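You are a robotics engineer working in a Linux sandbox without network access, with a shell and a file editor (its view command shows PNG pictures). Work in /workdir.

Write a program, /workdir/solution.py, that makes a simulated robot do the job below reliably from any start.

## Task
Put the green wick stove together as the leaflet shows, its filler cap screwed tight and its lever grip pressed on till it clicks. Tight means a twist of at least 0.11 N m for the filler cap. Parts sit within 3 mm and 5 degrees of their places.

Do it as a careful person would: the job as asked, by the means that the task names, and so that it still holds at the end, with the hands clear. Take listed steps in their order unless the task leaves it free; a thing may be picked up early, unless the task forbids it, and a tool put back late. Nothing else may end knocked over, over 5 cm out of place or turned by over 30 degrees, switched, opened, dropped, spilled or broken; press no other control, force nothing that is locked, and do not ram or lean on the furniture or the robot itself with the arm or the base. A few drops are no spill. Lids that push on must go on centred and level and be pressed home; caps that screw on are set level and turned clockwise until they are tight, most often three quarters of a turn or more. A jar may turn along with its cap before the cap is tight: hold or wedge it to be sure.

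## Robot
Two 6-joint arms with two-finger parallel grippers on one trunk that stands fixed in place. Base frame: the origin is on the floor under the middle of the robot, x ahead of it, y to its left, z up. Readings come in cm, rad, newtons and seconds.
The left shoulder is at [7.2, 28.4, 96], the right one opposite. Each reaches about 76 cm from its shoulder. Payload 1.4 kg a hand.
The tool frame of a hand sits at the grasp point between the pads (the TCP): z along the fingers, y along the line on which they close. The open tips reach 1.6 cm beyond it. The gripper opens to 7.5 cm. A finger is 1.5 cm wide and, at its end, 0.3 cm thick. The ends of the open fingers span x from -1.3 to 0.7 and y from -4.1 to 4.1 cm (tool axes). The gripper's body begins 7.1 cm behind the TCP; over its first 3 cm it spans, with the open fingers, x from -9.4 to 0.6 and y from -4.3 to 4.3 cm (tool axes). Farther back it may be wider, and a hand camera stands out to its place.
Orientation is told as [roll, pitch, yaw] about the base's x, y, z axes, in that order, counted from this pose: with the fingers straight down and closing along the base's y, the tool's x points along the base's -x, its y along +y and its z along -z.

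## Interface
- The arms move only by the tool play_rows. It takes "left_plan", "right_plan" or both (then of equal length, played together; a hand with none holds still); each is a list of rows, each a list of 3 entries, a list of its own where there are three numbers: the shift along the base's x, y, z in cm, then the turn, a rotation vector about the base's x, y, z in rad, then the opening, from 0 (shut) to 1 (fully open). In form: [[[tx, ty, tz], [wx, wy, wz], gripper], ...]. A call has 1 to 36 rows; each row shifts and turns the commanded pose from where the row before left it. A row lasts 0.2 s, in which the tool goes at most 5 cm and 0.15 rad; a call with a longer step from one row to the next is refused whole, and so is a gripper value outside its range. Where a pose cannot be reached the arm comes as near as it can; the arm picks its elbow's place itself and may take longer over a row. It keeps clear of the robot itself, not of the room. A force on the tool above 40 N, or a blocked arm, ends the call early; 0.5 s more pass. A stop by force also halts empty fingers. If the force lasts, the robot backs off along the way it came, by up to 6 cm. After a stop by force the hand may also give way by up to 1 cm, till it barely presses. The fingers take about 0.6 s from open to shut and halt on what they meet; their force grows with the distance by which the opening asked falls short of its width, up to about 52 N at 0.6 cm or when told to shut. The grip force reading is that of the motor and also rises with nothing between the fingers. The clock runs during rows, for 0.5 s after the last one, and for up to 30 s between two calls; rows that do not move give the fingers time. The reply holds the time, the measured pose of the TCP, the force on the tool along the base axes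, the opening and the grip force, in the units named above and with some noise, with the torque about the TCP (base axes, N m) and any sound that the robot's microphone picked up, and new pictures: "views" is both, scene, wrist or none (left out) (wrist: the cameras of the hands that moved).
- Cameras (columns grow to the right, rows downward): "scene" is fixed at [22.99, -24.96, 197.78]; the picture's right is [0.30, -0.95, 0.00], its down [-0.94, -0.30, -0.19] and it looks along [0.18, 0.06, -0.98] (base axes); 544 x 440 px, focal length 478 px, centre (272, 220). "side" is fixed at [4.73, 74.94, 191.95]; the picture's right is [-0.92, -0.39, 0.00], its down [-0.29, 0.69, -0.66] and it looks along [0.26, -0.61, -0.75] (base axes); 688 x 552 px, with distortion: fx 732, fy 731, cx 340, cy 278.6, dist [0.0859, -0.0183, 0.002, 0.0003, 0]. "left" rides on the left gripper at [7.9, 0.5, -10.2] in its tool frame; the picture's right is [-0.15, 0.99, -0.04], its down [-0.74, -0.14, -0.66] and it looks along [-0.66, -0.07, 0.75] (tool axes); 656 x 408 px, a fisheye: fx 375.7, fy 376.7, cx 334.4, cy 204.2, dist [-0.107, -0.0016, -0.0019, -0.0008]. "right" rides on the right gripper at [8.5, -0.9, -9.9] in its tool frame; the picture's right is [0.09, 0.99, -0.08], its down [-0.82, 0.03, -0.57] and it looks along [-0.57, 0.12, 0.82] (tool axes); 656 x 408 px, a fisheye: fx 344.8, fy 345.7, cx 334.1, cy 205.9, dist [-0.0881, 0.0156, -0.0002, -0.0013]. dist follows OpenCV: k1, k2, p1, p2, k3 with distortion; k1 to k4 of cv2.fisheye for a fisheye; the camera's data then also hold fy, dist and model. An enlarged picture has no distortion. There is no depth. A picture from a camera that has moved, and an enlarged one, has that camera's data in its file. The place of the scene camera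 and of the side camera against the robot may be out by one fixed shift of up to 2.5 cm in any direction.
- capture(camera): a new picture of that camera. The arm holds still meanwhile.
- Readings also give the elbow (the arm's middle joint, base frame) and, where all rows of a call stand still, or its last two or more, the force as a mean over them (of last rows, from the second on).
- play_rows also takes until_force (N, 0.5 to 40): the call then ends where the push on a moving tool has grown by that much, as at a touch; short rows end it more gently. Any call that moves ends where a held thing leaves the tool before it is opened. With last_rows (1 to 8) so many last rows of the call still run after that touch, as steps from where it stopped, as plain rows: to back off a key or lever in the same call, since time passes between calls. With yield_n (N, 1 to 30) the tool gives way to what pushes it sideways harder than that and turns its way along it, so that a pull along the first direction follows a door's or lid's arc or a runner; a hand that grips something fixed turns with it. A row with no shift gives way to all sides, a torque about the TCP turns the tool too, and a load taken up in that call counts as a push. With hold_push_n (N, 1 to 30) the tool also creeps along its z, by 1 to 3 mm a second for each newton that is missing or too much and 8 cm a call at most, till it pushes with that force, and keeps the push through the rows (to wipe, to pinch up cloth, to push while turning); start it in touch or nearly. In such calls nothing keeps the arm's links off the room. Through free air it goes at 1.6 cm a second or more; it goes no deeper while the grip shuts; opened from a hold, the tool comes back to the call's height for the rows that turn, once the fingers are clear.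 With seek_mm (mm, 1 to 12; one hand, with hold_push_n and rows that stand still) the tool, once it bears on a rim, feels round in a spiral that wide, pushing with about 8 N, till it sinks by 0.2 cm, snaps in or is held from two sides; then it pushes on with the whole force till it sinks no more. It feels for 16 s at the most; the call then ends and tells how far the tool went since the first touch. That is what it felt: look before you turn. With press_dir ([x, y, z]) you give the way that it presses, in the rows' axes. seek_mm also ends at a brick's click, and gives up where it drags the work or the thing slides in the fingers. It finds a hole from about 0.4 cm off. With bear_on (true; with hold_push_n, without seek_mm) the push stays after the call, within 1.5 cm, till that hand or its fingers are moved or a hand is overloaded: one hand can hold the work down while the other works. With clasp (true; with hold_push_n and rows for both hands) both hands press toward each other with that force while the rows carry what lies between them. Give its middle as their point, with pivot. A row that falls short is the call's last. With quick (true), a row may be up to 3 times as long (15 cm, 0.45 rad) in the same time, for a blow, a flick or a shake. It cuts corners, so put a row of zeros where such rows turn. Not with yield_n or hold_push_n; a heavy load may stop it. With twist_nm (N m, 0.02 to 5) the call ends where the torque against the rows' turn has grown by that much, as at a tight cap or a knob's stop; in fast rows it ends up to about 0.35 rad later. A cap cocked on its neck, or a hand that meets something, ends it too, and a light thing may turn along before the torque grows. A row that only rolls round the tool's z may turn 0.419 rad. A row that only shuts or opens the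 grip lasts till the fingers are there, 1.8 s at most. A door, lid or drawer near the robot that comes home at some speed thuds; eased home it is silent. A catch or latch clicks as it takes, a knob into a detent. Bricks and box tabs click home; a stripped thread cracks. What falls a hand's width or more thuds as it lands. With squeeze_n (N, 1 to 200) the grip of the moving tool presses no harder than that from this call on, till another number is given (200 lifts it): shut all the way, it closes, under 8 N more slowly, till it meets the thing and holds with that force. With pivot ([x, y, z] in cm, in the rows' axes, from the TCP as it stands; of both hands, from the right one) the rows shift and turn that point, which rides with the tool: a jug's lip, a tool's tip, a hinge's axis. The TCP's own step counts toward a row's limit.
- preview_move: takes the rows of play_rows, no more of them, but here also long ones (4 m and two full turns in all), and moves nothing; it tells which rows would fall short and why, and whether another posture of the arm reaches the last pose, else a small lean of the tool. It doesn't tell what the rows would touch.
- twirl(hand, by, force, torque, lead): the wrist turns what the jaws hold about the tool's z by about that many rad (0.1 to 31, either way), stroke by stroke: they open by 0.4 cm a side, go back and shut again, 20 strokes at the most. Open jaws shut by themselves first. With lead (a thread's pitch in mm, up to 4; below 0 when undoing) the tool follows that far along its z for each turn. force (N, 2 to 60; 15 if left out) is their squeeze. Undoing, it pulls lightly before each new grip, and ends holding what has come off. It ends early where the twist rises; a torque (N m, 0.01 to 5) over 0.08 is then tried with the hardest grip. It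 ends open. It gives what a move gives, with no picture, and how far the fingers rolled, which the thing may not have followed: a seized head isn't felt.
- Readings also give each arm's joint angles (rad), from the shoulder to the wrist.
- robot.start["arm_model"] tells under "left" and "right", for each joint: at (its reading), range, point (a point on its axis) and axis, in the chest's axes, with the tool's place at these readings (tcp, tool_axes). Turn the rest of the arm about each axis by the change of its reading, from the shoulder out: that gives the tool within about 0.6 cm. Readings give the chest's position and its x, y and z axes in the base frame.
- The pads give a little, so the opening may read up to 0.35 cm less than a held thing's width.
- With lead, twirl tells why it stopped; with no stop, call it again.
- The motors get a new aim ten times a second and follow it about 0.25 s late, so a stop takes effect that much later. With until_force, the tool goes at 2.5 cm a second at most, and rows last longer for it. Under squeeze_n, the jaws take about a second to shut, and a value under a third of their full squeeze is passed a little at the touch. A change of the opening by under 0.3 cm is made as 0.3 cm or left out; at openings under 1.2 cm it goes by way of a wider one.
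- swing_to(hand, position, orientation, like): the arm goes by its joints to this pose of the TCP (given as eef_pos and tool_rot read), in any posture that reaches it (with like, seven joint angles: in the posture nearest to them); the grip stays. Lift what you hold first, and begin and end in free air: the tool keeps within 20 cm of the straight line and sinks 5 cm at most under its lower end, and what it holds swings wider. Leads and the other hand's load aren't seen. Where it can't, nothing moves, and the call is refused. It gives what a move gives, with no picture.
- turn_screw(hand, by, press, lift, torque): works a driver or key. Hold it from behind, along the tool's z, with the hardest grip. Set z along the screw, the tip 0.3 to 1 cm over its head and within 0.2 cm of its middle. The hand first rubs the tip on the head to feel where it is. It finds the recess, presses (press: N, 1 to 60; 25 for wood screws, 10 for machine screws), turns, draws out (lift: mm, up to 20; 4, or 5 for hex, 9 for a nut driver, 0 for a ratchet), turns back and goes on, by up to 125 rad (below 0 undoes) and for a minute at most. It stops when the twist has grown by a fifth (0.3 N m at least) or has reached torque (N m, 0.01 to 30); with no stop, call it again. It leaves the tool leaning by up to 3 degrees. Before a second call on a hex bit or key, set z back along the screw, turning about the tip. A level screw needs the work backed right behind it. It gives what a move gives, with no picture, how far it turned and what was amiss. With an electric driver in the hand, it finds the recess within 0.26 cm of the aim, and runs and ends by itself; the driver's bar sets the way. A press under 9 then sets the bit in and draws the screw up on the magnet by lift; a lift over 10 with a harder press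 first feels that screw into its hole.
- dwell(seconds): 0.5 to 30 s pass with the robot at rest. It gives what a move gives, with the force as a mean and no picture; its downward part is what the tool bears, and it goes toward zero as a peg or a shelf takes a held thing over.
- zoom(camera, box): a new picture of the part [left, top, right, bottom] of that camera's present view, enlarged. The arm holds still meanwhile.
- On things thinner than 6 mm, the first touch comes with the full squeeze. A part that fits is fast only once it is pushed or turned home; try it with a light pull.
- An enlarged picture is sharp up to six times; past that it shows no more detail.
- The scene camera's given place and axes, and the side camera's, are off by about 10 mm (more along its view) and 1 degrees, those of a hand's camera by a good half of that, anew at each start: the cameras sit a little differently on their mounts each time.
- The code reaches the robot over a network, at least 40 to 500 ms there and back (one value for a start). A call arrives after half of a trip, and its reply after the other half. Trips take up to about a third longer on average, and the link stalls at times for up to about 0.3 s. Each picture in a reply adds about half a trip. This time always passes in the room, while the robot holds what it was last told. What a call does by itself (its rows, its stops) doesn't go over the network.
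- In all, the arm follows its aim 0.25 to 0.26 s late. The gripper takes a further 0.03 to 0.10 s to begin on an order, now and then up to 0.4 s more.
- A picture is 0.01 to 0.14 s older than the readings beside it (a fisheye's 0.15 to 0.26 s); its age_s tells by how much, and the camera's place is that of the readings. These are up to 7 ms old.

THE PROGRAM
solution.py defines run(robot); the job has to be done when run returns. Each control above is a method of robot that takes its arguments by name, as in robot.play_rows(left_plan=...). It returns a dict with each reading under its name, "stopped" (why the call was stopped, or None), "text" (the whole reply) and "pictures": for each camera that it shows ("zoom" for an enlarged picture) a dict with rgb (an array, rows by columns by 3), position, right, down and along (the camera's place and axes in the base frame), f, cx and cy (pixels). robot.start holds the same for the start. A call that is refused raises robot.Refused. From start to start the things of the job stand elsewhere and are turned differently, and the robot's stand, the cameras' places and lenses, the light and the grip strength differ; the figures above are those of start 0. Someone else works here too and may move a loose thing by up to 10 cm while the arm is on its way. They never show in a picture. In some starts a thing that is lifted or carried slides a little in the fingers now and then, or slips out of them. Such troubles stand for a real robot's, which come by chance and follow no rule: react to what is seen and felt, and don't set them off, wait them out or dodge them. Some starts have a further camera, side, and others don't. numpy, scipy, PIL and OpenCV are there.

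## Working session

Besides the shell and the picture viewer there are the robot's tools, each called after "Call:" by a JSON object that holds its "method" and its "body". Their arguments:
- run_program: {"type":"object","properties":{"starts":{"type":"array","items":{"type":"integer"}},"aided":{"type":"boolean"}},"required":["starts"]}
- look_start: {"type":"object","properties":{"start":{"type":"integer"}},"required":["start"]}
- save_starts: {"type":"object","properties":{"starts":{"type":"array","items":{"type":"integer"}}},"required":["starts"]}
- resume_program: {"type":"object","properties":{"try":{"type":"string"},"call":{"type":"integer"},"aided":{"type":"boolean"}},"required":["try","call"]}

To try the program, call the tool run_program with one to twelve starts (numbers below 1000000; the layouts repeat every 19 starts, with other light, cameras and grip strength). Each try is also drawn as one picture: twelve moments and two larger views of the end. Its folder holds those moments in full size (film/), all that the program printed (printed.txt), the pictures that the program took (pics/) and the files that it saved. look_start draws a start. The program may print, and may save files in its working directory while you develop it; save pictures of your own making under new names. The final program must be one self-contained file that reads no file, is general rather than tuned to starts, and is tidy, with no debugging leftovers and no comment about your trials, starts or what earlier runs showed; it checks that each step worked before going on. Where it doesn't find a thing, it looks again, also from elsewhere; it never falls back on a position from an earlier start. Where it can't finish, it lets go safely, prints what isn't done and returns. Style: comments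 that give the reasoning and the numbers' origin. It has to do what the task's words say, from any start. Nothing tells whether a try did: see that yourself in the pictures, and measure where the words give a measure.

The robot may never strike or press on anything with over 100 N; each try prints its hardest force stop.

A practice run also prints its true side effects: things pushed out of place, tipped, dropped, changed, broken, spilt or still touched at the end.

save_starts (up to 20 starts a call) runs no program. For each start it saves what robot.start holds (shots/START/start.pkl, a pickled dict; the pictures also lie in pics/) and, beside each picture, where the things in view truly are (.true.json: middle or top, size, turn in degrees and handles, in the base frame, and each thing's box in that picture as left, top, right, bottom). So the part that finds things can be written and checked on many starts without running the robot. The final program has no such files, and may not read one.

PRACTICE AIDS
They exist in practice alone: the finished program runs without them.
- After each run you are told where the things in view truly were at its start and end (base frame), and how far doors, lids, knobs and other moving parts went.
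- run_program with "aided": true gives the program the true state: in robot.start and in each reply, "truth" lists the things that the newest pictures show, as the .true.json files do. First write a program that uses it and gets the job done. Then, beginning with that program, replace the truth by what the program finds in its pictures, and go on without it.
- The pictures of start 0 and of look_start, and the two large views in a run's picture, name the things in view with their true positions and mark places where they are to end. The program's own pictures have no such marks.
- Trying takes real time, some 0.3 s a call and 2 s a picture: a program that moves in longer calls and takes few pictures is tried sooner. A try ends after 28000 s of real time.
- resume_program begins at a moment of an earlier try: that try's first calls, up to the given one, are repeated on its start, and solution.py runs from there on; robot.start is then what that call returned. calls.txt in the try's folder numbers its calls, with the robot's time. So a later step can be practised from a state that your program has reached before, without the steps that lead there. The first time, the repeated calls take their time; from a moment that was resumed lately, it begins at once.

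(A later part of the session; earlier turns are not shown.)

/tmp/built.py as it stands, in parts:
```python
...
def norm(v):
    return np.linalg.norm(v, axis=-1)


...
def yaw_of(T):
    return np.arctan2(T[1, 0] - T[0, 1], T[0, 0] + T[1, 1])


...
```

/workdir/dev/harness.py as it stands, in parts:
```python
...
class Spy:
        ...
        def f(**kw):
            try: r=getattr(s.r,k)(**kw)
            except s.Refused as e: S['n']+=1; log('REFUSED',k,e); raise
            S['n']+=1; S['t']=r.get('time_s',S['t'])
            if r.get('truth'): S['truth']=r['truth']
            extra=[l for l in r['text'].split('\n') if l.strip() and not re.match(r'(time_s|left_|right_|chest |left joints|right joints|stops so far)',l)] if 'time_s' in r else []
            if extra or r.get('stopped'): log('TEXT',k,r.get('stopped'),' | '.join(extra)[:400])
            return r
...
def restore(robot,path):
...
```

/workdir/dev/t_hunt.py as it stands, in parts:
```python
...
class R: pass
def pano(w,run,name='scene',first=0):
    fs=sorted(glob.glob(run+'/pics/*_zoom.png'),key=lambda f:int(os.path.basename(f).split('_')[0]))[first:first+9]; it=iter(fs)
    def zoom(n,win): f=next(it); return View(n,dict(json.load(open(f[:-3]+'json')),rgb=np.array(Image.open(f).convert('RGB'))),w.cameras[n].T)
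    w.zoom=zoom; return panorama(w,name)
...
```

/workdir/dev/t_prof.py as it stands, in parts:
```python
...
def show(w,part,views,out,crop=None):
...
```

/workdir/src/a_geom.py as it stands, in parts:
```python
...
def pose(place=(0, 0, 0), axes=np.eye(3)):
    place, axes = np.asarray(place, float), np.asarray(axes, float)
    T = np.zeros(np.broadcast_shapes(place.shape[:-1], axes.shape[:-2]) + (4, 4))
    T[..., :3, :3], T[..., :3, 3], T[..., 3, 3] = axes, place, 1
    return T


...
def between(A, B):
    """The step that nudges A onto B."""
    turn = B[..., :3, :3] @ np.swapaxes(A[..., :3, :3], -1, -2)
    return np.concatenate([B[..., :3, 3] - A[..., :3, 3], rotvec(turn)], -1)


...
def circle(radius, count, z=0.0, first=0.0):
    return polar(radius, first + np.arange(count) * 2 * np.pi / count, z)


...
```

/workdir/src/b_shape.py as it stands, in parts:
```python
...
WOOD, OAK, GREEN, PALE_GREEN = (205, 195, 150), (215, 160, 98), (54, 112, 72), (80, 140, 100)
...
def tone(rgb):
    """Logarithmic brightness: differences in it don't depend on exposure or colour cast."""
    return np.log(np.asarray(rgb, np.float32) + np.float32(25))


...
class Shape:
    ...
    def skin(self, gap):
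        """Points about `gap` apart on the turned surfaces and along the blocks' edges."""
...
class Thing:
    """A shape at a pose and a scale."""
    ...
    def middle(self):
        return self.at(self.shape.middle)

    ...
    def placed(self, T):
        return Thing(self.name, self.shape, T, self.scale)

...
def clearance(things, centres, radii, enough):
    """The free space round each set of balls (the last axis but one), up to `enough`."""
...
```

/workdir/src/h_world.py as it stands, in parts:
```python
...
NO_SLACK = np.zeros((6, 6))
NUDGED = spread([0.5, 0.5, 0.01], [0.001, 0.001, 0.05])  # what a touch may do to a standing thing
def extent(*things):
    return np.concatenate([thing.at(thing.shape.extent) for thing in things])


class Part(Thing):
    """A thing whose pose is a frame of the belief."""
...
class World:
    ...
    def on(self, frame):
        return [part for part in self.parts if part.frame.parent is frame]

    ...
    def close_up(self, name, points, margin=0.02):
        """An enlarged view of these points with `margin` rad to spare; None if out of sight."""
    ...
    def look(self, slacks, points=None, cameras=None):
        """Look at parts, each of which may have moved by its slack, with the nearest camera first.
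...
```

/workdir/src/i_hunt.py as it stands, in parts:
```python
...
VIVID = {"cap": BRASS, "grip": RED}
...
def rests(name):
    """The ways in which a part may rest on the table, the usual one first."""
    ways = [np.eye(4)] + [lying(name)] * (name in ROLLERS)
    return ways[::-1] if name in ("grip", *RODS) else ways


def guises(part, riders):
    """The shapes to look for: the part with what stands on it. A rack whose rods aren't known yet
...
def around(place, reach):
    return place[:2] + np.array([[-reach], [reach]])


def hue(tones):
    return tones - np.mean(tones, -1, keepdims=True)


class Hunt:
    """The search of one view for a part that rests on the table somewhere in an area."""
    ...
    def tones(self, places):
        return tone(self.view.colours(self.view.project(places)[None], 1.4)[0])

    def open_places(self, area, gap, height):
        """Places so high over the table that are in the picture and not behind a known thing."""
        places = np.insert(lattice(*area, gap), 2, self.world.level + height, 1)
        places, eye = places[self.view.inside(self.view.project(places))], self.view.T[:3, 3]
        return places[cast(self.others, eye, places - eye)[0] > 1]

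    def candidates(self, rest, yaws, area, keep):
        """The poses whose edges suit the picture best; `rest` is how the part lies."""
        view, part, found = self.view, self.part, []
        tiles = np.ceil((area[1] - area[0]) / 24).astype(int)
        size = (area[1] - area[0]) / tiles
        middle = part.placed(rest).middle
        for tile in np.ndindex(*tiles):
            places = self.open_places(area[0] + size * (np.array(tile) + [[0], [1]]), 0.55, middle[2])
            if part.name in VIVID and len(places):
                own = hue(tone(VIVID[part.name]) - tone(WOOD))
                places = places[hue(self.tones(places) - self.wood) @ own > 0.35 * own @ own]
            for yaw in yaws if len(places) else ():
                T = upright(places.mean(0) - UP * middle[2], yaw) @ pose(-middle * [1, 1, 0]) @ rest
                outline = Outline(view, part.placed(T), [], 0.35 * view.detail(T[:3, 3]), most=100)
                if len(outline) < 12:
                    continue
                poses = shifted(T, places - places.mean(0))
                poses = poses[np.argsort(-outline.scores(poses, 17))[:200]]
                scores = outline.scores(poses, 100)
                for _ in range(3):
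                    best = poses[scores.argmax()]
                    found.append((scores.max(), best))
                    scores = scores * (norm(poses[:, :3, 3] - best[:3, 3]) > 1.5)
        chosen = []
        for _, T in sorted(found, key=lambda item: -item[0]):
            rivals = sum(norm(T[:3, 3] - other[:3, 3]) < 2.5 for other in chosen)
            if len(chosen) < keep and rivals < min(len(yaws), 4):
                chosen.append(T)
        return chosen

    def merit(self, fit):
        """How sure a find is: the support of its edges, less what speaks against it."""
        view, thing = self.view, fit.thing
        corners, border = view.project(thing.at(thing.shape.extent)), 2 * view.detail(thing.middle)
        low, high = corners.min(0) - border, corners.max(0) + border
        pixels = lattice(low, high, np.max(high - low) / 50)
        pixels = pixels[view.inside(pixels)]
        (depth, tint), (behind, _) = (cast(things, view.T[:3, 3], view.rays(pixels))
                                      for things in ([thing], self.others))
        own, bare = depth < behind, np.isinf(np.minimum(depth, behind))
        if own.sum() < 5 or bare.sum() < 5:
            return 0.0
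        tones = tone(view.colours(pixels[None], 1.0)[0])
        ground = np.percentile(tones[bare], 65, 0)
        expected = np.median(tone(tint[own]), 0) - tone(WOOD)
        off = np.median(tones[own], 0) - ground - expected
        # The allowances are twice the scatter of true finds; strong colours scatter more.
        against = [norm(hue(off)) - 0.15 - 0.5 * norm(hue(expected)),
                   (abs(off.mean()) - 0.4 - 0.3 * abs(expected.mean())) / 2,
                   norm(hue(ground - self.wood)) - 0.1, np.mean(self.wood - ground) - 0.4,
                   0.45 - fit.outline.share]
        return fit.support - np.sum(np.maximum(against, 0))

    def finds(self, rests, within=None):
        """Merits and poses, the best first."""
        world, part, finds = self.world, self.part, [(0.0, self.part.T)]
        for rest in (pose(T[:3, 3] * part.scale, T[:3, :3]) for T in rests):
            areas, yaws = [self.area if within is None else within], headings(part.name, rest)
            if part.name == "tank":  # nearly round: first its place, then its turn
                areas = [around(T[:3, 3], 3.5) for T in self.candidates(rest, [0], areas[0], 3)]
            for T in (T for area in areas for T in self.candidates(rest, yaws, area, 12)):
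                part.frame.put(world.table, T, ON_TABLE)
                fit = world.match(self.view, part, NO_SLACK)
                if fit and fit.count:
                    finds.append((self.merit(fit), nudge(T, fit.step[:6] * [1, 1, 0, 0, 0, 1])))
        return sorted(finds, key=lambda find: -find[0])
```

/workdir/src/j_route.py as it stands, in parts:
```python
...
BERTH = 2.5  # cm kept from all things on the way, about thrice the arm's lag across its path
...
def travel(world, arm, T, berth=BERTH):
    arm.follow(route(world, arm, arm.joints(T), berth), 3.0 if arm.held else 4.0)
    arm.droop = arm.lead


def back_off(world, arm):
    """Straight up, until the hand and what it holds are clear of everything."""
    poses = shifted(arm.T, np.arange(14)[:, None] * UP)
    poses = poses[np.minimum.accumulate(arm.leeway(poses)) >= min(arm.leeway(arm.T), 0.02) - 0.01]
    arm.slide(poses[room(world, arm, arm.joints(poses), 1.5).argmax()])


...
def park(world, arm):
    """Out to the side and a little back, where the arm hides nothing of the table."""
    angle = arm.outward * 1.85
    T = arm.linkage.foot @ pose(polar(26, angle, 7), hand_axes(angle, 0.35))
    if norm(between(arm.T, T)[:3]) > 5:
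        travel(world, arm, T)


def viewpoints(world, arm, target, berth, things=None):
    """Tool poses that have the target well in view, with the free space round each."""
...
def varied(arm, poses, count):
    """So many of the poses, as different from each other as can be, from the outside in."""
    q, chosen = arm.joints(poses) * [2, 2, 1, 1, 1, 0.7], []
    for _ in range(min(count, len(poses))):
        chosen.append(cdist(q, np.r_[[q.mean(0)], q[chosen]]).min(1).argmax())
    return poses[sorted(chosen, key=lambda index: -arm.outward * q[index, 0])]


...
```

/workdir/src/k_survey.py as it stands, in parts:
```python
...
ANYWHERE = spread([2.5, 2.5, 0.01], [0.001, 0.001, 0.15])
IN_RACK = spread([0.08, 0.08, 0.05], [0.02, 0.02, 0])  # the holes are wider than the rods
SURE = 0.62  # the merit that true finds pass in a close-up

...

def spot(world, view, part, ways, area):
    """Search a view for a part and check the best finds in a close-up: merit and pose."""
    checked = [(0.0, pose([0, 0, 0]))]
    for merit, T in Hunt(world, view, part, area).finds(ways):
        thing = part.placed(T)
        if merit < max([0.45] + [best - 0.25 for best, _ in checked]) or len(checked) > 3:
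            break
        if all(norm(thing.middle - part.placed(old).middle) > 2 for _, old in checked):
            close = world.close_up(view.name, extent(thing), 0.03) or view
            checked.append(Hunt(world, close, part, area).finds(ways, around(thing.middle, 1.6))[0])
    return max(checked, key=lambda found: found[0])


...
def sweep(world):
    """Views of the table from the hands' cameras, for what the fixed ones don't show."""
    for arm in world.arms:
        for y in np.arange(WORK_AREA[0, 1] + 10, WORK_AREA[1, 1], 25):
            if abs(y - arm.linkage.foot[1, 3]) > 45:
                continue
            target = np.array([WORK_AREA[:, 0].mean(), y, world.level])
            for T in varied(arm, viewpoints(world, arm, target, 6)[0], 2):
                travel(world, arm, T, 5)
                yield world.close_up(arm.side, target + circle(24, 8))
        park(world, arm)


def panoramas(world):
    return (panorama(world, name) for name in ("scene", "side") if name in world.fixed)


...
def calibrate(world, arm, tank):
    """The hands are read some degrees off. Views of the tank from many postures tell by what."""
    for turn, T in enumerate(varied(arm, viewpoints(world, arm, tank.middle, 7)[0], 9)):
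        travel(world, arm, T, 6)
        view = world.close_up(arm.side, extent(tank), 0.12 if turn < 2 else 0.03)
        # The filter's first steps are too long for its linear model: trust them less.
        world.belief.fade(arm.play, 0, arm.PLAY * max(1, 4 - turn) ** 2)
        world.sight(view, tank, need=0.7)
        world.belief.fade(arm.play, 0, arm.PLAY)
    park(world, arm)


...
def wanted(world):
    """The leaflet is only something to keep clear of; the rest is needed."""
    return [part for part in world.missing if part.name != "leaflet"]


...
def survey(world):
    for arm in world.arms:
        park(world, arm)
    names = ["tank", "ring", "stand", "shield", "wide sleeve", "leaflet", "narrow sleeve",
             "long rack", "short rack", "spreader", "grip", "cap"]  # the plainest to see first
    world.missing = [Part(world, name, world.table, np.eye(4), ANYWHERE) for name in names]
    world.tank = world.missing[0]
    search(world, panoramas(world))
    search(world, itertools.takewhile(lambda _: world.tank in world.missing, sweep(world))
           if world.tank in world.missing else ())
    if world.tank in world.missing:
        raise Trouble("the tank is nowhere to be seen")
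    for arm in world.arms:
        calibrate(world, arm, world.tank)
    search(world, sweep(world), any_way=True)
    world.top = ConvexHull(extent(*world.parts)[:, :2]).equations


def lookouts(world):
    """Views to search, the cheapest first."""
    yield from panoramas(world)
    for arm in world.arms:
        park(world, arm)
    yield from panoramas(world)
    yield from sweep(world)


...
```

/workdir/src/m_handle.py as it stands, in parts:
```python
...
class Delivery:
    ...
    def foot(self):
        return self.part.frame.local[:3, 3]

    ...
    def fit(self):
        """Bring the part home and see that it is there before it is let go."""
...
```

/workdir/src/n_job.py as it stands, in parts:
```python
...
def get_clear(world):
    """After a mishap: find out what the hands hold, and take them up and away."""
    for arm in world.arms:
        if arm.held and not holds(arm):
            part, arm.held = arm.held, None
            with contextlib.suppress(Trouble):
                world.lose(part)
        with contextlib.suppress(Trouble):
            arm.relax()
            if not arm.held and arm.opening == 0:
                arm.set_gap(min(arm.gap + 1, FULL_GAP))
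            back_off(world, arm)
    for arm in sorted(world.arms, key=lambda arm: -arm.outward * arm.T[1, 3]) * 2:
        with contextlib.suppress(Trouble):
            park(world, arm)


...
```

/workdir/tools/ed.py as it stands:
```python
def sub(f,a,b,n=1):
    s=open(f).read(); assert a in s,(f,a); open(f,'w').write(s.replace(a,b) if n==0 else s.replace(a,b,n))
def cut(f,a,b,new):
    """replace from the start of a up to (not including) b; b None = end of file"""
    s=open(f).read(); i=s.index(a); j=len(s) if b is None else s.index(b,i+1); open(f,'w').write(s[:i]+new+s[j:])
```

```bash
cd /workdir && cat > dev/t_tank.py <<'EOF'
from t_hunt import *
for run in sys.argv[1:]:
    if not os.path.exists(run+'/ck_survey.pkl'): continue
    w=restore(R(),run+'/ck_survey.pkl'); p=w.tank; T0=p.T
    # as at the very start: nothing known
    w.belief.x[:]=0; w0=World(w.robot); w0.arms=w.arms; w0.cameras.update({a.side:a.camera for a in w.arms}); w=w0
    v=pano(w,run); p=w.tank=Part(w,'tank',w.table,np.eye(4),ANYWHERE)
    t=time.time(); F=Hunt(w,v,p,WORK_AREA).finds(rests('tank')[:1])
    print(run[-2:],'%.1fs'%(time.time()-t),*['%.2f(%.1f,%d)'%(m,norm(T[:2,3]-T0[:2,3]),yaw_of(inv(T0)@T)/DEG) for m,T in F[:6]],flush=True)
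EOF
cd dev && python t_tank.py ../runs/028_* ../runs/029_*; grep -h "SPOT.*tank" ../runs/02[89]_*/log.txt
```

```text
45 25.3s 0.94(0.7,0) 0.94(0.7,0) 0.94(0.7,0) 0.94(0.6,0) 0.94(0.6,0) 0.93(0.7,0)
48 25.6s 0.96(1.6,0) 0.96(1.6,0) 0.96(1.7,0) 0.95(1.5,0) 0.76(1.7,-179) 0.73(1.4,90)
51 22.8s 0.97(0.9,0) 0.97(0.7,0) 0.97(0.9,0) 0.97(0.7,0) 0.97(0.7,0) 0.97(0.7,0)
53 23.6s 0.96(4.8,0) 0.96(4.6,0) 0.96(4.6,0) 0.96(4.6,0) 0.95(4.3,0) 0.95(4.4,0)
46 25.2s 0.97(1.9,0) 0.97(1.8,0) 0.97(1.7,0) 0.97(1.9,0) 0.97(1.8,0) 0.97(1.6,0)
49 25.9s 0.96(2.1,0) 0.95(2.1,0) 0.95(2.0,0) 0.95(2.1,0) 0.76(2.1,179) 0.76(2.1,179)
50 26.5s 0.97(2.1,0) 0.97(2.0,0) 0.97(2.0,0) 0.74(2.0,-134) 0.74(1.9,45) 0.74(2.0,135)
52 23.5s 0.98(1.2,0) 0.98(1.2,0) 0.98(1.2,0) 0.98(1.2,0) 0.98(1.2,0) 0.98(1.2,0)
54 27.9s 0.95(2.0,0) 0.95(2.0,0) 0.95(2.0,0) 0.79(2.0,179) 0.78(2.0,179) 0.78(2.1,179)
55 26.5s 0.96(2.7,0) 0.96(2.7,0) 0.95(2.6,0) 0.95(2.7,0) 0.95(2.7,0) 0.95(2.6,0)
56 27.2s 0.96(4.4,0) 0.96(4.4,0) 0.95(4.4,0) 0.95(4.4,0) 0.79(4.3,179) 0.75(4.4,-135)
57 21.3s 0.94(1.7,1) 0.94(1.7,1) 0.94(1.6,1) 0.94(1.7,1) 0.94(1.7,1) 0.94(1.7,1)
58 24.6s 0.96(0.3,0) 0.96(0.3,0) 0.96(0.1,0) 0.96(0.1,0) 0.96(0.2,0) 0.95(0.3,0)
59 28.1s 0.65(1.7,-134) 0.23(34.7,-110) 0.22(32.6,9) 0.21(37.6,131) 0.21(34.6,157) 0.21(37.4,130)
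67 26.3s 0.94(0.3,1) 0.94(0.3,1) 0.94(0.3,1) 0.93(0.2,1) 0.77(0.3,-178) 0.76(0.3,-178)
14 SPOT scene tank 0.93 [ 52.19 -19.88  74.  ] up 1.0
14 SPOT scene tank 0.95 [ 38.38 -11.35  74.  ] up 1.0
14 SPOT scene tank 0.98 [40.27 -7.42 74.  ] up 1.0
14 SPOT scene tank 0.96 [ 48.36 -22.9   74.  ] up 1.0
14 SPOT scene tank 0.98 [ 41.91 -27.27  74.  ] up 1.0
12 SPOT scene tank 0.95 [ 61.43 -13.36  74.  ] up 1.0
14 SPOT scene tank 0.97 [ 53.37 -13.22  74.  ] up 1.0
14 SPOT scene tank 0.98 [ 45.65 -12.96  74.  ] up 1.0
14 SPOT scene tank 0.98 [ 47.48 -27.15  74.  ] up 1.0
14 SPOT scene tank 0.97 [45.21 13.44 74.  ] up 1.0
14 SPOT scene tank 0.97 [48.01 -9.34 74.  ] up 1.0
14 SPOT scene tank 0.97 [ 45.48 -19.84  74.  ] up 1.0
14 SPOT scene tank 0.95 [ 50.32 -11.85  74.  ] up 1.0
14 SPOT scene tank 0.98 [ 41.71 -12.75  74.  ] up 1.0
11 SPOT scene tank 0.00 [0. 0. 0.] up 1.0
52 SPOT side tank 0.94 [ 44.04 -17.95  74.3 ] up 1.0
14 SPOT scene tank 0.95 [ 40.27 -12.68  74.  ] up 1.0
```

```bash
cd /workdir/dev && cat > /tmp/t59.py <<'EOF'
import sys; sys.path.insert(0,'/workdir/dev')
from t_hunt import *
run='/workdir/runs/029_start59'
w=restore(R(),run+'/ck_survey.pkl'); p=w.tank; T0=p.T
w.belief.x[:]=0; w0=World(w.robot); w0.arms=w.arms; w0.cameras.update({a.side:a.camera for a in w.arms}); w=w0
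v=pano(w,run); p=w.tank=Part(w,'tank',w.table,np.eye(4),ANYWHERE)
cv2.imwrite('/tmp/p59.jpg',cv2.resize(v.rgb[:,:,::-1],None,fx=.7,fy=.7))
h=Hunt(w,v,p,WORK_AREA)
print(T0[:3,3],[T[:3,3] for T in h.candidates(np.eye(4),[0],WORK_AREA,8)])
F=h.finds(rests('tank'),around(T0[:3,3],3))
print(*['%.2f(%.1f,%d)'%(m,norm(T[:2,3]-T0[:2,3]),yaw_of(inv(T0)@T)/DEG) for m,T in F[:12]],flush=True)
EOF
python /tmp/t59.py
```

```text
[ 44.04 -18.69  74.77] [array([ 31.68, -57.01,  74.  ]), array([ 77.88, -15.16,  74.  ]), array([36.08, -0.82, 74.  ]), array([ 50.38, -18.46,  74.  ]), array([ 39.93, -10.17,  74.  ]), array([ 36.08, -55.36,  74.  ]), array([ 29.48, -63.1 ,  74.  ]), array([ 41.03, -53.71,  74.  ])]
0.89(1.9,0) 0.89(1.9,0) 0.89(1.9,0) 0.89(1.9,0) 0.89(1.8,0) 0.89(1.9,0) 0.89(1.9,0) 0.89(1.9,0) 0.89(1.9,0) 0.89(1.9,0) 0.72(1.9,-179) 0.71(1.9,-179)
```

View /tmp/p59.jpg

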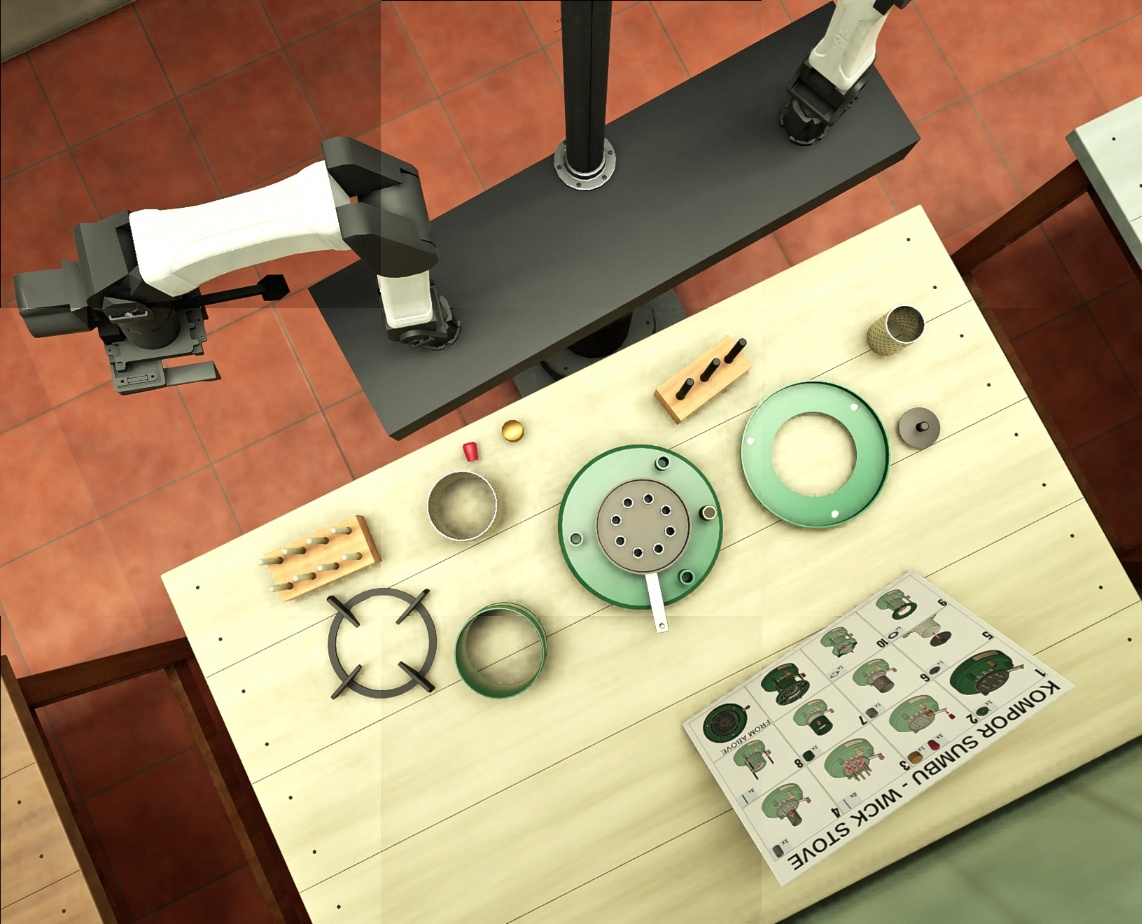

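```bash
cd /workdir/dev && sed -n 1,140p ../src/b_shape.py; cat > /tmp/t59.py <<'EOF'
import sys; sys.path.insert(0,'/workdir/dev')
from t_hunt import *
for run in sorted(glob.glob('/workdir/runs/02[89]_*')):
    if not os.path.exists(run+'/ck_survey.pkl'): continue
    w=restore(R(),run+'/ck_survey.pkl'); p=w.tank; T0=p.T
    w.belief.x[:]=0; w0=World(w.robot); w0.arms=w.arms; w0.cameras.update({a.side:a.camera for a in w.arms}); w=w0
    v=pano(w,run); p=w.tank=Part(w,'tank',w.table,np.eye(4),ANYWHERE)
    h=Hunt(w,v,p,WORK_AREA); out=[]
    for k in (99,2,1):
        p.shape=Shape(*SHAPES['tank'].bodies[:k])
        out.append([round(float(norm(T[:2,3]-T0[:2,3]))) for T in h.candidates(np.eye(4),[0],WORK_AREA,5)])
    print(run[-2:],*out)
EOF
python /tmp/t59.py
```

```text
from a_geom import *

# ---------------------------------------------------------------------------
# Shapes: turned profiles and convex blocks, with their edges as a camera sees them
# ---------------------------------------------------------------------------

# Typical colours of upward faces. They only tell which way an edge's contrast should go.
WOOD, OAK, GREEN, PALE_GREEN = (205, 195, 150), (215, 160, 98), (54, 112, 72), (80, 140, 100)
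IRON, BLACK, STEEL, TIN = (92, 87, 76), (36, 36, 33), (190, 186, 180), (165, 153, 112)
BRASS, RED, COTTON, PAPER = (165, 122, 15), (215, 55, 40), (255, 250, 225), (240, 235, 215)


def shade(colour, upward):
    """The room is lit from above, so walls and undersides look darker than tops."""
    return np.multiply.outer(0.62 + 0.38 * np.asarray(upward), colour)


def tone(rgb):
    """Logarithmic brightness: differences in it don't depend on exposure or colour cast."""
    return np.log(np.asarray(rgb, np.float32) + np.float32(25))


def lathe(profile, colour, at=(0, 0), colours=None, blind=()):
    """A body turned about a vertical axis through `at`. The (radius, height) profile runs
    outward along the bottom and up the outside. `colours` overrides single bands of it, and
    the corners listed in `blind` give no usable edge."""
    return dict(profile=np.array(profile, float), colour=colour, at=np.array(at[:2], float),
                colours=colours or {}, blind=blind)


def block(corners, colour, edges=True):
    """A convex body."""
    corners = np.array(corners, float)
    hull = ConvexHull(corners)
    planes = hull.equations[np.unique(hull.equations.round(4), axis=0, return_index=True)[1]]
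    lines = []
    for i, neighbours in enumerate(hull.neighbors if edges else []):
        for j in neighbours[neighbours > i]:
            a, b = hull.equations[i, :3], hull.equations[j, :3]
            if a @ b < 0.9995:
                ends = np.intersect1d(hull.simplices[i], hull.simplices[j])
                lines.append((corners[ends[0]], corners[ends[1]], unit(a + b)))
    return dict(corners=corners, planes=planes, lines=lines, colour=colour)


def box(xs, ys, zs, colour, edges=True):
    return block(list(itertools.product(xs, ys, zs)), colour, edges)


class Shape:
    def __init__(self, *bodies):
        self.bodies = bodies
        self.blocks = [b for b in bodies if "planes" in b]
        self.lines = [line for b in self.blocks for line in b["lines"]]
        bands, tints, rings, extent = [], [], [], [b["corners"] for b in self.blocks]
        for body in (b for b in bodies if "profile" in b):
            profile, at = body["profile"], body["at"]
            normals = unit(np.diff(profile, axis=0)[:, ::-1] * [1, -1])
            for i, normal in enumerate(normals):
                bands.append(np.r_[at, profile[i], profile[i + 1]])
                tint = shade(body["colours"].get(i, body["colour"]), normal[1])
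                tints.append(tint * (0.55 if normal[0] < -0.5 else 1))
            for i, corner in enumerate(profile):
                if corner[0] > 0 and i not in body["blind"]:
                    rings.append(np.r_[at, corner, unit(normals[max(i - 1, 0):i + 1].sum(0))])
                extent.append(circle(corner[0], 8, corner[1]) + [*at, 0])
        self.bands = np.array(bands).reshape(-1, 6)
        self.tints = np.array(tints).reshape(-1, 3)
        self.rings = np.array(rings).reshape(-1, 6)
        self.extent = np.concatenate(extent)
        self.middle = (self.extent.min(0) + self.extent.max(0)) / 2
        self.radius = norm(self.extent - self.middle).max()

    def edges(self, eye, gap):
        """Points about `gap` apart on all creases and outlines: place, tangent, way out."""
        found = []
        for x, y, r, z, out_r, out_z in self.rings:
            count = int(np.clip(2 * np.pi * r / gap, 14, 90))
            angle = np.arange(count) * 2 * np.pi / count
            found.append((polar(r, angle, z) + [x, y, 0], polar(1, angle + np.pi / 2),
                          polar(out_r, angle, out_z)))
        lines = list(self.lines)
        for x, y, r0, z0, r1, z1 in self.bands[self.bands[:, 5] > self.bands[:, 3] + 0.1]:
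            out_r, out_z = unit([z1 - z0, r0 - r1])
            away = np.hypot(eye[0] - x, eye[1] - y) + 1e-9
            cosine = (r0 * out_r + (z0 - eye[2]) * out_z) / (out_r * away)
            for side in (-1, 1) if abs(cosine) < 1 else ():
                angle = np.arctan2(eye[1] - y, eye[0] - x) + side * np.arccos(cosine)
                c, s = np.cos(angle), np.sin(angle)
                lines.append(np.array([[x + r0 * c, y + r0 * s, z0], [x + r1 * c, y + r1 * s, z1],
                                       [out_r * c, out_r * s, out_z]]))
        for a, b, out in lines:
            count = int(np.clip(norm(b - a) / gap, 2, 40))
            part = (np.arange(count)[:, None] + 0.5) / count
            found.append((a + part * (b - a), unit(b - a) + 0 * part, out + 0 * part))
        return [np.concatenate(column) for column in zip(*found)]

    def cast(self, eye, rays):
        """For each ray from the eye: the multiple of it at which it hits, and the colour there."""
        depth, tint = np.full(len(rays), np.inf), np.zeros((len(rays), 3))
        near = np.flatnonzero(norm(np.cross(unit(rays), self.middle - eye)) < self.radius * 1.09)
        if not len(near):
            return depth, tint
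        rays = rays[near]
        hits, tints = [], []
        with np.errstate(all="ignore"):
            if len(self.bands):
                x, y, r0, z0, r1, z1 = self.bands.T
                dx, dy, dz = (rays[:, i, None] + 1e-7 for i in range(3))
                # With u running from 0 to 1 across a band, the ray is at t0 + u * t1.
                t0, t1 = (z0 - eye[2]) / dz, (z1 - z0) / dz
                px, py = eye[0] - x + t0 * dx, eye[1] - y + t0 * dy
                a = t1 * t1 * (dx * dx + dy * dy) - (r1 - r0) ** 2
                b = t1 * (px * dx + py * dy) - r0 * (r1 - r0)
                root = np.sqrt(b * b - a * (px * px + py * py - r0 * r0))
                best = np.full(a.shape, np.inf)
                for u in ((-b - root) / a, (-b + root) / a):
                    t = t0 + u * t1
                    best = np.where((u >= 0) & (u <= 1) & (t > 0) & (t < best), t, best)
                hits.append(best.min(1))
                tints.append(self.tints[best.argmin(1)])
            for body in self.blocks:
                normals = body["planes"][:, :3]
                slope = rays @ normals.T
                t = -(normals @ eye + body["planes"][:, 3]) / slope
                entry = np.where(slope < 0, t, -np.inf)
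                first, last = entry.max(1), np.where(slope >= 0, t, np.inf).min(1)
                hits.append(np.where((first < last) & (first > 0), first, np.inf))
                tints.append(shade(body["colour"], normals[entry.argmax(1), 2]))
        winner = np.argmin(hits, 0), np.arange(len(near))
        depth[near], tint[near] = np.array(hits)[winner], np.array(tints)[winner]
        return depth, tint

    def distance(self, points):
        """How far points are from the surface (below zero only inside a block)."""
        x, y, r0, z0, r1, z1 = self.bands.T
        r = np.hypot(points[:, 0, None] - x, points[:, 1, None] - y) - r0
        z, dr, dz = points[:, 2, None] - z0, r1 - r0, z1 - z0
        u = np.clip((r * dr + z * dz) / (dr * dr + dz * dz), 0, 1)
        nearest = np.sqrt(np.min((r - u * dr) ** 2 + (z - u * dz) ** 2, 1, initial=np.inf))
45 [0, 8, 7, 6, 3] [0, 27, 4, 44, 28] [1, 27, 30, 37, 28]
48 [1, 26, 43, 23, 3] [1, 46, 5, 40, 48] [46, 2, 1, 5, 23]
51 [1, 7, 4, 43, 37] [1, 43, 29, 6, 36] [1, 43, 45, 39, 86]
53 [5, 31, 7, 36, 6] [5, 31, 31, 43, 17] [31, 6, 27, 47, 37]
46 [2, 7, 37, 44, 35] [2, 39, 37, 41, 9] [2, 37, 81, 36, 17]
49 [2, 6, 9, 7, 5] [2, 28, 4, 5, 3] [2, 28, 32, 5, 35]
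50 [2, 43, 45, 41, 3] [2, 46, 31, 46, 3] [3, 45, 40, 37, 33]
52 [1, 28, 3, 35, 29] [1, 28, 41, 24, 34] [28, 1, 39, 23, 41]
54 [1, 6, 3, 5, 42] [43, 2, 20, 4, 42] [43, 3, 6, 55, 23]
55 [2, 5, 35, 10, 49] [2, 34, 32, 41, 12] [3, 34, 34, 41, 28]
56 [4, 39, 8, 8, 39] [4, 39, 21, 16, 31] [39, 4, 44, 20, 33]
57 [2, 5, 4, 45, 19] [2, 45, 5, 25, 27] [2, 45, 23, 1, 18]
58 [0, 50, 3, 9, 6] [0, 28, 5, 5, 38] [0, 28, 4, 31, 28]
59 [40, 34, 20, 6, 9] [29, 1, 39, 25, 34] [29, 2, 23, 36, 27]
67 [0, 10, 44, 22, 4] [0, 44, 5, 4, 45] [0, 45, 4, 22, 32]
```

```bash
cd /workdir && grep -E "TEXT|REFUS|TROUBLE" runs/029_start47/log.txt | cut -c1-400; cat runs/029_start47/printed.txt | head -5; cat dev/mock.py; cat > /tmp/tf.py <<'EOF'
import sys; sys.path.insert(0,'/workdir/dev')
from t_hunt import *
for run in sys.argv[1:]:
    if not os.path.exists(run+'/ck_survey.pkl'): continue
    w=restore(R(),run+'/ck_survey.pkl'); v=pano(w,run); allp=list(w.parts); out=[]
    for name in ['shield','wide sleeve','narrow sleeve','long rack','short rack','spreader','grip','cap']:
        p=[q for q in allp if q.name==name][0]; T0=p.T; m0=p.middle; w.parts=[q for q in allp[:allp.index(p)]]; p.known=False; F=[]
        for p.shape in guises(p,[]): F+=Hunt(w,v,p,WORK_AREA).finds(rests(name)[:1])
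        p.shape=SHAPES[name]; p.frame.put(w.table,T0,NO_SLACK)
        m,T=max([(0,T0)]+[f for f in F if norm(p.placed(f[1]).middle-m0)>p.radius+1],key=lambda f:f[0])
        if m>.5:
            o=min(allp,key=lambda q:norm(q.middle[:2]-T[:2,3])); out.append('%s %.2f@%s+%.0f'%(name[:5],m,o.name[:6],norm(o.middle[:2]-T[:2,3])))
    print(run[-2:],*out,flush=True)
EOF
(python /tmp/tf.py runs/028_* runs/029_start4* runs/029_start50 > /tmp/a.txt & python /tmp/tf.py runs/029_start5[2-9] runs/029_start67 > /tmp/b.txt; wait; cat /tmp/a.txt /tmp/b.txt)
```

```text
67 TEXT play_rows None right hand out of reach, approached as far as the arm can: row 7 (row 7: the arm would meet the robot's body; short by 0.8 cm and 0.017 rad)
Stopped: the right arm fell short. Not done: grip, cap, wick, narrow sleeve, spreader, wide sleeve, shield, post, ring, stand.
"""Offline smoke test: perfect robot, no pictures. python dev/mock.py runs/X [runs/Y ...]"""
from harness import *
import harness, n_job as M
from n_job import *
class Mock:
    class Refused(Exception): pass
    def bind(s,w): s.w=w; s.T={a.side:a.as_read(a.q) for a in w.arms}; s.gap={a.side:a.gap for a in w.arms}; s.rows=0; s.path=[]; s.n=0; s.low=0
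    def reply(s):
        r=dict(stopped=None,text='heard: snap')
        for k,T in s.T.items(): r.update({k+'_eef_pos':T[:3,3],k+'_tool_rot':Rotation.from_matrix(T[:3,:3]@FINGERS_DOWN.T).as_euler('xyz'),k+'_finger_gap':s.gap[k],k+'_ft_force':[0,0,0],k+'_moment':[0,0,.4*(s.n>45)]})
        return r
    def dwell(s,**k): return s.reply()
    def play_rows(s,**k):
        for a in s.w.arms:
            rows=k.get(a.side+'_plan',[]); assert len(rows)<=36
            for d,r,g in rows:
                assert norm(d)<=5 and norm(r)<=.15 and 0<=g<=1,(d,r,g); s.T[a.side]=nudge(s.T[a.side],np.r_[d,r]); s.rows+=1; s.path.append((a.side,s.T[a.side]))
            if rows:
                s.gap[a.side]=g*7.5
                if g==0:
                    s.gap[a.side]=a.width-.1
        return s.reply()
def setup(path):
    r=Mock(); w=restore(r,path); r.bind(w)
    for a in w.arms: a.command=a.as_read(a.q); a.droop=np.zeros(6)
    return r,w
World.close_up=lambda s,*a,**k:None
World.match=lambda s,*a,**k:None
World.look=lambda s,slacks,*a,**k:[True]*len(slacks)
def bear(s,T,F,p,**k): s.world.robot.n+=1; s.follow(s.joints(shifted(T,-.02*UP)),3.)
Arm.bear=bear
OUT=[]; carry0=M.carry
def carry2(w,m):
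    w.robot.part=m.part; OUT.append('%s:%s%s%s/%.2f'%(m.part.name[:3],m.arm.side[0],'' if m.target.is_seat else '>','D'*int(m.target.drop),m.value)); carry0(w,m)
M.carry=carry2
def go(r,w):
    M.World=lambda r:w; M.survey=lambda w:None; OUT.clear(); M.print=lambda *a:OUT.append('!'+a[0]+'!') if 'put together' not in a[0] and '!'+a[0]+'!' not in OUT[-1:] else None; t0=time.time(); M.run(r)
    return '%ds %drows '%(time.time()-t0,r.rows)+' '.join(o for o in OUT if o[0]=='!' or '>' in o or float(o[-4:])<.6)
if __name__=='__main__':
    for d in sys.argv[1:]:
        if os.path.exists(d+'/ck_survey.pkl'): print(d[-2:],go(*setup(d+'/ck_survey.pkl')),flush=True)
45 shiel 0.64@ring+2 narro 0.53@spread+1 short 0.66@tank+6 sprea 0.64@narrow+1 grip 0.60@cap+2
48 wide  0.64@shield+1 narro 0.66@spread+3 short 0.52@long r+0 sprea 0.68@wide s+5 grip 0.84@wick+2
51 narro 0.63@spread+3 short 0.71@wick+1 grip 0.54@wick+8
53 shiel 0.55@ring+3 wide  0.53@shield+2 narro 0.59@leafle+16 sprea 0.64@leafle+19
46 shiel 0.73@ring+4 wide  0.52@shield+1 narro 0.55@spread+2 short 0.52@wick+1 sprea 0.65@narrow+0 grip 0.79@wick+10 cap 0.54@grip+0
49 shiel 0.65@ring+3 wide  0.54@shield+1 narro 0.72@spread+1 short 0.73@wick+1 sprea 0.66@narrow+2 grip 0.68@stand+20
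50 shiel 0.69@ring+4 wide  0.64@shield+2 narro 0.61@spread+3 short 0.69@long r+1 sprea 0.51@shield+4 grip 0.62@cap+1
52 shiel 0.69@ring+3 wide  0.60@shield+2 narro 0.67@spread+2 short 0.63@wick+1 sprea 0.76@narrow+0 grip 0.68@cap+1
54 shiel 0.77@ring+4 wide  0.54@shield+2 narro 0.69@spread+1 short 0.62@wick+1 sprea 0.56@narrow+0 grip 0.62@cap+1 cap 0.86@wick+1
55 wide  0.52@shield+2 narro 0.60@spread+2 short 0.54@tank+6 sprea 0.66@narrow+0 grip 0.65@grip+13
56 narro 0.60@spread+2 sprea 0.57@post+1 grip 0.87@cap+17
57 narro 0.65@leafle+15 short 0.67@wick+1 grip 0.67@cap+14
58 shiel 0.72@ring+4 narro 0.61@spread+3 short 0.63@tank+8 sprea 0.73@narrow+0 grip 0.51@stand+34
59 shiel 0.54@ring+2 wide  0.52@shield+1 narro 0.71@spread+3 short 0.63@long r+1 sprea 0.81@narrow+0 grip 0.94@cap+5
67 shiel 0.75@ring+5 wide  0.54@shield+2 narro 0.62@leafle+16 short 0.64@long r+1 sprea 0.59@stand+7 grip 0.68@wick+20 cap 0.74@grip+0
```

```bash
cd /workdir && python - <<'EOF'
import sys; sys.path.insert(0,'tools')
from ed import *
f='src/i_hunt.py'
sub(f,'''    def open_places(self''','''    def vivid(self, tones):
        """Which tones have more of the part's own strong colour than shading could give wood."""
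        own = hue(tone(VIVID[self.part.name]) - tone(WOOD))
        return hue(tones - self.wood) @ own > 0.35 * own @ own

    def open_places(self''')
sub(f,'''                own = hue(tone(VIVID[part.name]) - tone(WOOD))
                places = places[hue(self.tones(places) - self.wood) @ own > 0.35 * own @ own]
''','''                places = places[self.vivid(self.tones(places))]
''')
sub(f,'''                   0.45 - fit.outline.share]
''','''                   0.45 - fit.outline.share]
        if thing.name in VIVID:  # its colour has to end at its edges
            against.append(3 * np.mean(self.vivid(tones[bare])) - 0.15)
''')
sub(f,'''    def candidates(self, rest, yaws, area, keep):
        """The poses whose edges suit the picture best; `rest` is how the part lies."""
        view, part, found = self.view, self.part, []
''','''    def candidates(self, part, rest, yaws, area, keep):
        """The poses whose edges suit the picture best; `rest` is how the part lies."""
        view, found = self.view, []
''')
sub(f,'''                areas = [around(T[:3, 3], 3.5) for T in self.candidates(rest, [0], areas[0], 3)]
            for T in (T for area in areas for T in self.candidates(rest, yaws, area, 12)):
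''','''                drum = Thing("drum", Shape(*part.shape.bodies[:2]), rest, part.scale)
                areas = [around(T[:3, 3], 3) for T in self.candidates(drum, rest, [0], *areas, 4)]
            for T in (T for area in areas for T in self.candidates(part, rest, yaws, area, 12)):
''')
EOF
sed -n 140,237p src/b_shape.py; cd dev; (python t_hunt.py grip,cap ../runs/028_* ../runs/029_* > /tmp/a.txt & python t_tank.py ../runs/029_start5[469] ; wait; cat /tmp/a.txt)
```

```text
        nearest = np.sqrt(np.min((r - u * dr) ** 2 + (z - u * dz) ** 2, 1, initial=np.inf))
        for planes in (body["planes"] for body in self.blocks):
            nearest = np.minimum(nearest, np.max(points @ planes[:, :3].T + planes[:, 3], 1))
        return nearest

    def skin(self, gap):
        """Points about `gap` apart on the turned surfaces and along the blocks' edges."""
        def spaced(a, b):
            return np.linspace(a, b, int(norm(np.subtract(b, a)) / gap) + 2)

        circles = {(x, y, *place) for x, y, r0, z0, r1, z1 in self.bands
                   for place in spaced((r0, z0), (r1, z1))}
        return np.concatenate([circle(r, int(2 * np.pi * r / gap) + 3, z) + [x, y, 0]
                               for x, y, r, z in sorted(circles)]
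                              + [spaced(a, b) for a, b, _ in self.lines])


class Thing:
    """A shape at a pose and a scale."""

    def __init__(self, name, shape, T, scale=1.0):
        self.name, self.shape, self.T, self.scale = name, shape, T, scale

    def at(self, points):
        return apply(self.T, np.asarray(points, float) * self.scale)

    def own(self, points):
        return apply(inv(self.T), points) / self.scale

    @property
    def middle(self):
        return self.at(self.shape.middle)

    @property
    def radius(self):
        return self.shape.radius * self.scale

    def placed(self, T):
        return Thing(self.name, self.shape, T, self.scale)

    def nudged(self, step):
        """Shifted by step[:3], turned by step[3:6] and scaled up by step[6]."""
        return Thing(self.name, self.shape, nudge(self.T, step[:6]), self.scale + step[6])

    def cast(self, eye, rays):
        return self.shape.cast(self.own(eye), rays @ self.T[:3, :3] / self.scale)

    def distance(self, points):
        return self.shape.distance(self.own(points)) * self.scale

    def bounds(self):
        corners, bulge = self.at(self.shape.extent), 0.08 * self.radius
        return corners.min(0) - bulge, corners.max(0) + bulge


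class Balls:
    """A rough stand-in for the robot's own links, which hide things and are in the way."""

    def __init__(self, centres, radii):
        self.centres, self.radii = centres, radii

    def cast(self, eye, rays):
        along = unit(rays) @ (self.centres - eye).T
        inside = self.radii ** 2 + along ** 2 - norm(self.centres - eye) ** 2
        entry = along - np.sqrt(np.abs(inside))
        depth = np.where((inside > 0) & (entry > 0), entry, np.inf).min(1) / norm(rays)
        return depth, np.tile(np.array(IRON, float), (len(rays), 1))

    def distance(self, points):
        return np.min(cdist(points, self.centres) - self.radii, 1)

    def bounds(self):
        return self.centres.min(0) - self.radii.max(), self.centres.max(0) + self.radii.max()


def cast(things, eye, rays):
    """The nearest hit among several things; a ray that misses them all sees the table."""
    depth, tint = np.full(len(rays), np.inf), np.tile(np.array(WOOD, float), (len(rays), 1))
    for thing in things:
        hit, colour = thing.cast(eye, rays)
        nearer = hit < depth
        depth[nearer], tint[nearer] = hit[nearer], colour[nearer]
    return depth, tint


def clearance(things, centres, radii, enough):
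    """The free space round each set of balls (the last axis but one), up to `enough`."""
    flat = centres.reshape(-1, 3)
    radii = np.broadcast_to(radii, centres.shape[:-1]).ravel()
    free = np.full(len(flat), float(enough))
    for thing in things:
        low, high = thing.bounds()
        near = np.arange(len(flat))
        for axis in (1, 0, 2):
            beyond = np.maximum(low[axis] - flat[near, axis], flat[near, axis] - high[axis])
            near = near[beyond - radii[near] < enough]
        free[near] = np.minimum(free[near], thing.distance(flat[near]) - radii[near])
    return free.reshape(centres.shape[:-1]).min(-1)
54 36.6s 0.96(2.0,0) 0.95(2.0,0) 0.95(1.9,0) 0.79(2.1,179) 0.78(2.0,179) 0.78(2.0,179)
56 33.8s 0.96(4.4,0) 0.96(4.4,0) 0.95(4.4,0) 0.95(4.4,0) 0.91(4.4,0) 0.86(4.2,0)
59 33.6s 0.89(1.9,0) 0.89(1.9,0) 0.89(1.9,0) 0.66(1.9,-89) 0.66(1.9,-134) 0.66(1.9,-89)
45 grip 0.90/0.60 cap 1.00/0.00
48 grip 0.98/0.84 cap 1.00/0.28
51 grip 0.93/0.36 cap 0.97/0.00
53 grip 0.89/0.49 cap 0.93/0.14
46 grip 1.00/0.00 cap 1.00/0.54
49 grip 0.96/0.37 cap 1.00/0.16
50 grip 0.93/0.47 cap 1.00/0.00
52 grip 0.90/0.64 cap 1.00/0.00
54 grip 0.95/0.59 cap 1.00/0.86
55 grip 0.95/0.38 cap 1.00/0.41
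56 grip 0.93/0.07 cap 1.00/0.00
57 grip 0.95/0.27 cap 0.71/0.26
58 grip 0.93/0.28 cap 0.94/0.18
59 grip 0.98/0.40 cap 1.00/0.00
67 grip 0.95/0.41 cap 0.91/0.74
```

```bash
cd /workdir && python - <<'EOF'
import sys; sys.path.insert(0,'tools')
from ed import *
f='src/i_hunt.py'
sub(f,'''                   0.45 - fit.outline.share]
''','''                   0.45 - fit.outline.share,
                   0.2 * (clearance(self.others, thing.at(thing.shape.skin(1.0)), 0.0, 1) < 0.1)]
''')
f='src/j_route.py'
sub(f,'''def back_off(''','''def tour(world, arm, poses, berth):
    """Halt at each of these poses, but for those that the arm doesn't get to."""
    for T in poses:
        with contextlib.suppress(Trouble):
            travel(world, arm, T, berth)
            yield T


def back_off(''')
sub(f,'''    if norm(between(arm.T, T)[:3]) > 5:
        travel(world, arm, T)
''','''    if norm(between(arm.T, T)[:3]) > 5:
        next(tour(world, arm, [T] * 3, BERTH), None)
''')
f='src/k_survey.py'
cut(f,'def spot(','def panoramas(','''def spot(world, view, part, ways, area, refuted):
    """Search a view for a part and check the best finds in a close-up: merit and pose."""
    checked = [(0.0, T) for T in (np.eye(4), *refuted)]
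    for merit, T in Hunt(world, view, part, area).finds(ways):
        thing = part.placed(T)
        if merit < max([0.45] + [best - 0.25 for best, _ in checked]) or len(checked) > 4:
            break
        if all(norm(thing.middle - part.placed(old).middle) > 2 for _, old in checked):
            close = world.close_up(view.name, extent(thing), 0.03) or view
            checked.append(Hunt(world, close, part, area).finds(ways, around(thing.middle, 1.6))[0])
    return max(checked, key=lambda found: found[0])


def find(world, view, part, ways, area):
    """Look for a part on the table; if it isn't found, its believed place stays. Only a hand's
    camera can put it back on a place at which it was missed."""
    old, riders = part.T, world.on(part.frame)
    shapes = guises(part, riders)
    world.parts = [other for other in world.parts if other not in riders]
    for part.shape in shapes:
        merit, T = spot(world, view, part, ways, area, [old] * (view.name in world.fixed))
        if merit >= SURE:
            break
    part.shape = SHAPES[part.name]
    world.parts += riders
    part.frame.put(world.table, *((T, ANYWHERE) if merit >= SURE else (old, NUDGED)))
    if merit >= SURE and part.name != "leaflet":
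        world.look({part: NO_SLACK}, cameras=[view.name])
    return merit >= SURE


def sweep(world, places=SWEEP):
    """Views of the table from the hands' cameras, for what the fixed ones don't show."""
    for arm in world.arms:
        for target in np.insert(places, 2, world.level, 1):
            if abs(target[1] - arm.linkage.foot[1, 3]) < 45:
                poses = varied(arm, viewpoints(world, arm, target, 6)[0], 2)
                for _ in tour(world, arm, poses, 5):
                    yield world.close_up(arm.side, target + circle(24, 8))
        park(world, arm)


''')
sub(f,'''SURE = 0.62''','''SWEEP = [(47.0, y) for y in range(-74, 80, 25)]  # pictures round these cover the work area
SURE = 0.62''')
sub(f,'''    for turn, T in enumerate(varied(arm, viewpoints(world, arm, tank.middle, 7)[0], 9)):
        travel(world, arm, T, 6)
''','''    poses = varied(arm, viewpoints(world, arm, tank.middle, 7)[0], 9)
    for turn, _ in enumerate(tour(world, arm, poses, 6)):
''')
sub(f,'''    yield from panoramas(world)
    yield from sweep(world)
''','''    yield from panoramas(world)
    yield from sweep(world, [part.middle[:2] for part in wanted(world)])
    yield from sweep(world)
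''')
f='src/n_job.py'
sub(f,'''        with contextlib.suppress(Trouble):
            park(world, arm)
''','''        park(world, arm)
''')
EOF
grep -n "WORK_AREA" src/*.py | wc -l; cat src/a_geom.py | sed -n 1,30p
```

```text
3
import contextlib
import functools
import itertools

import cv2
import numpy as np
from scipy.sparse.csgraph import dijkstra
from scipy.spatial import ConvexHull
from scipy.spatial.distance import cdist
from scipy.spatial.transform import Rotation

# ---------------------------------------------------------------------------
# Poses: 4 x 4 matrices, lengths in cm
# ---------------------------------------------------------------------------

UP = np.array([0.0, 0.0, 1.0])
DEG = np.pi / 180


def unit(v):
    v = np.asarray(v, float)
    return v / (np.linalg.norm(v, axis=-1, keepdims=True) + 1e-12)


def norm(v):
    return np.linalg.norm(v, axis=-1)


def wrap(angle, period=2 * np.pi):
    return (angle + period / 2) % period - period / 2
```

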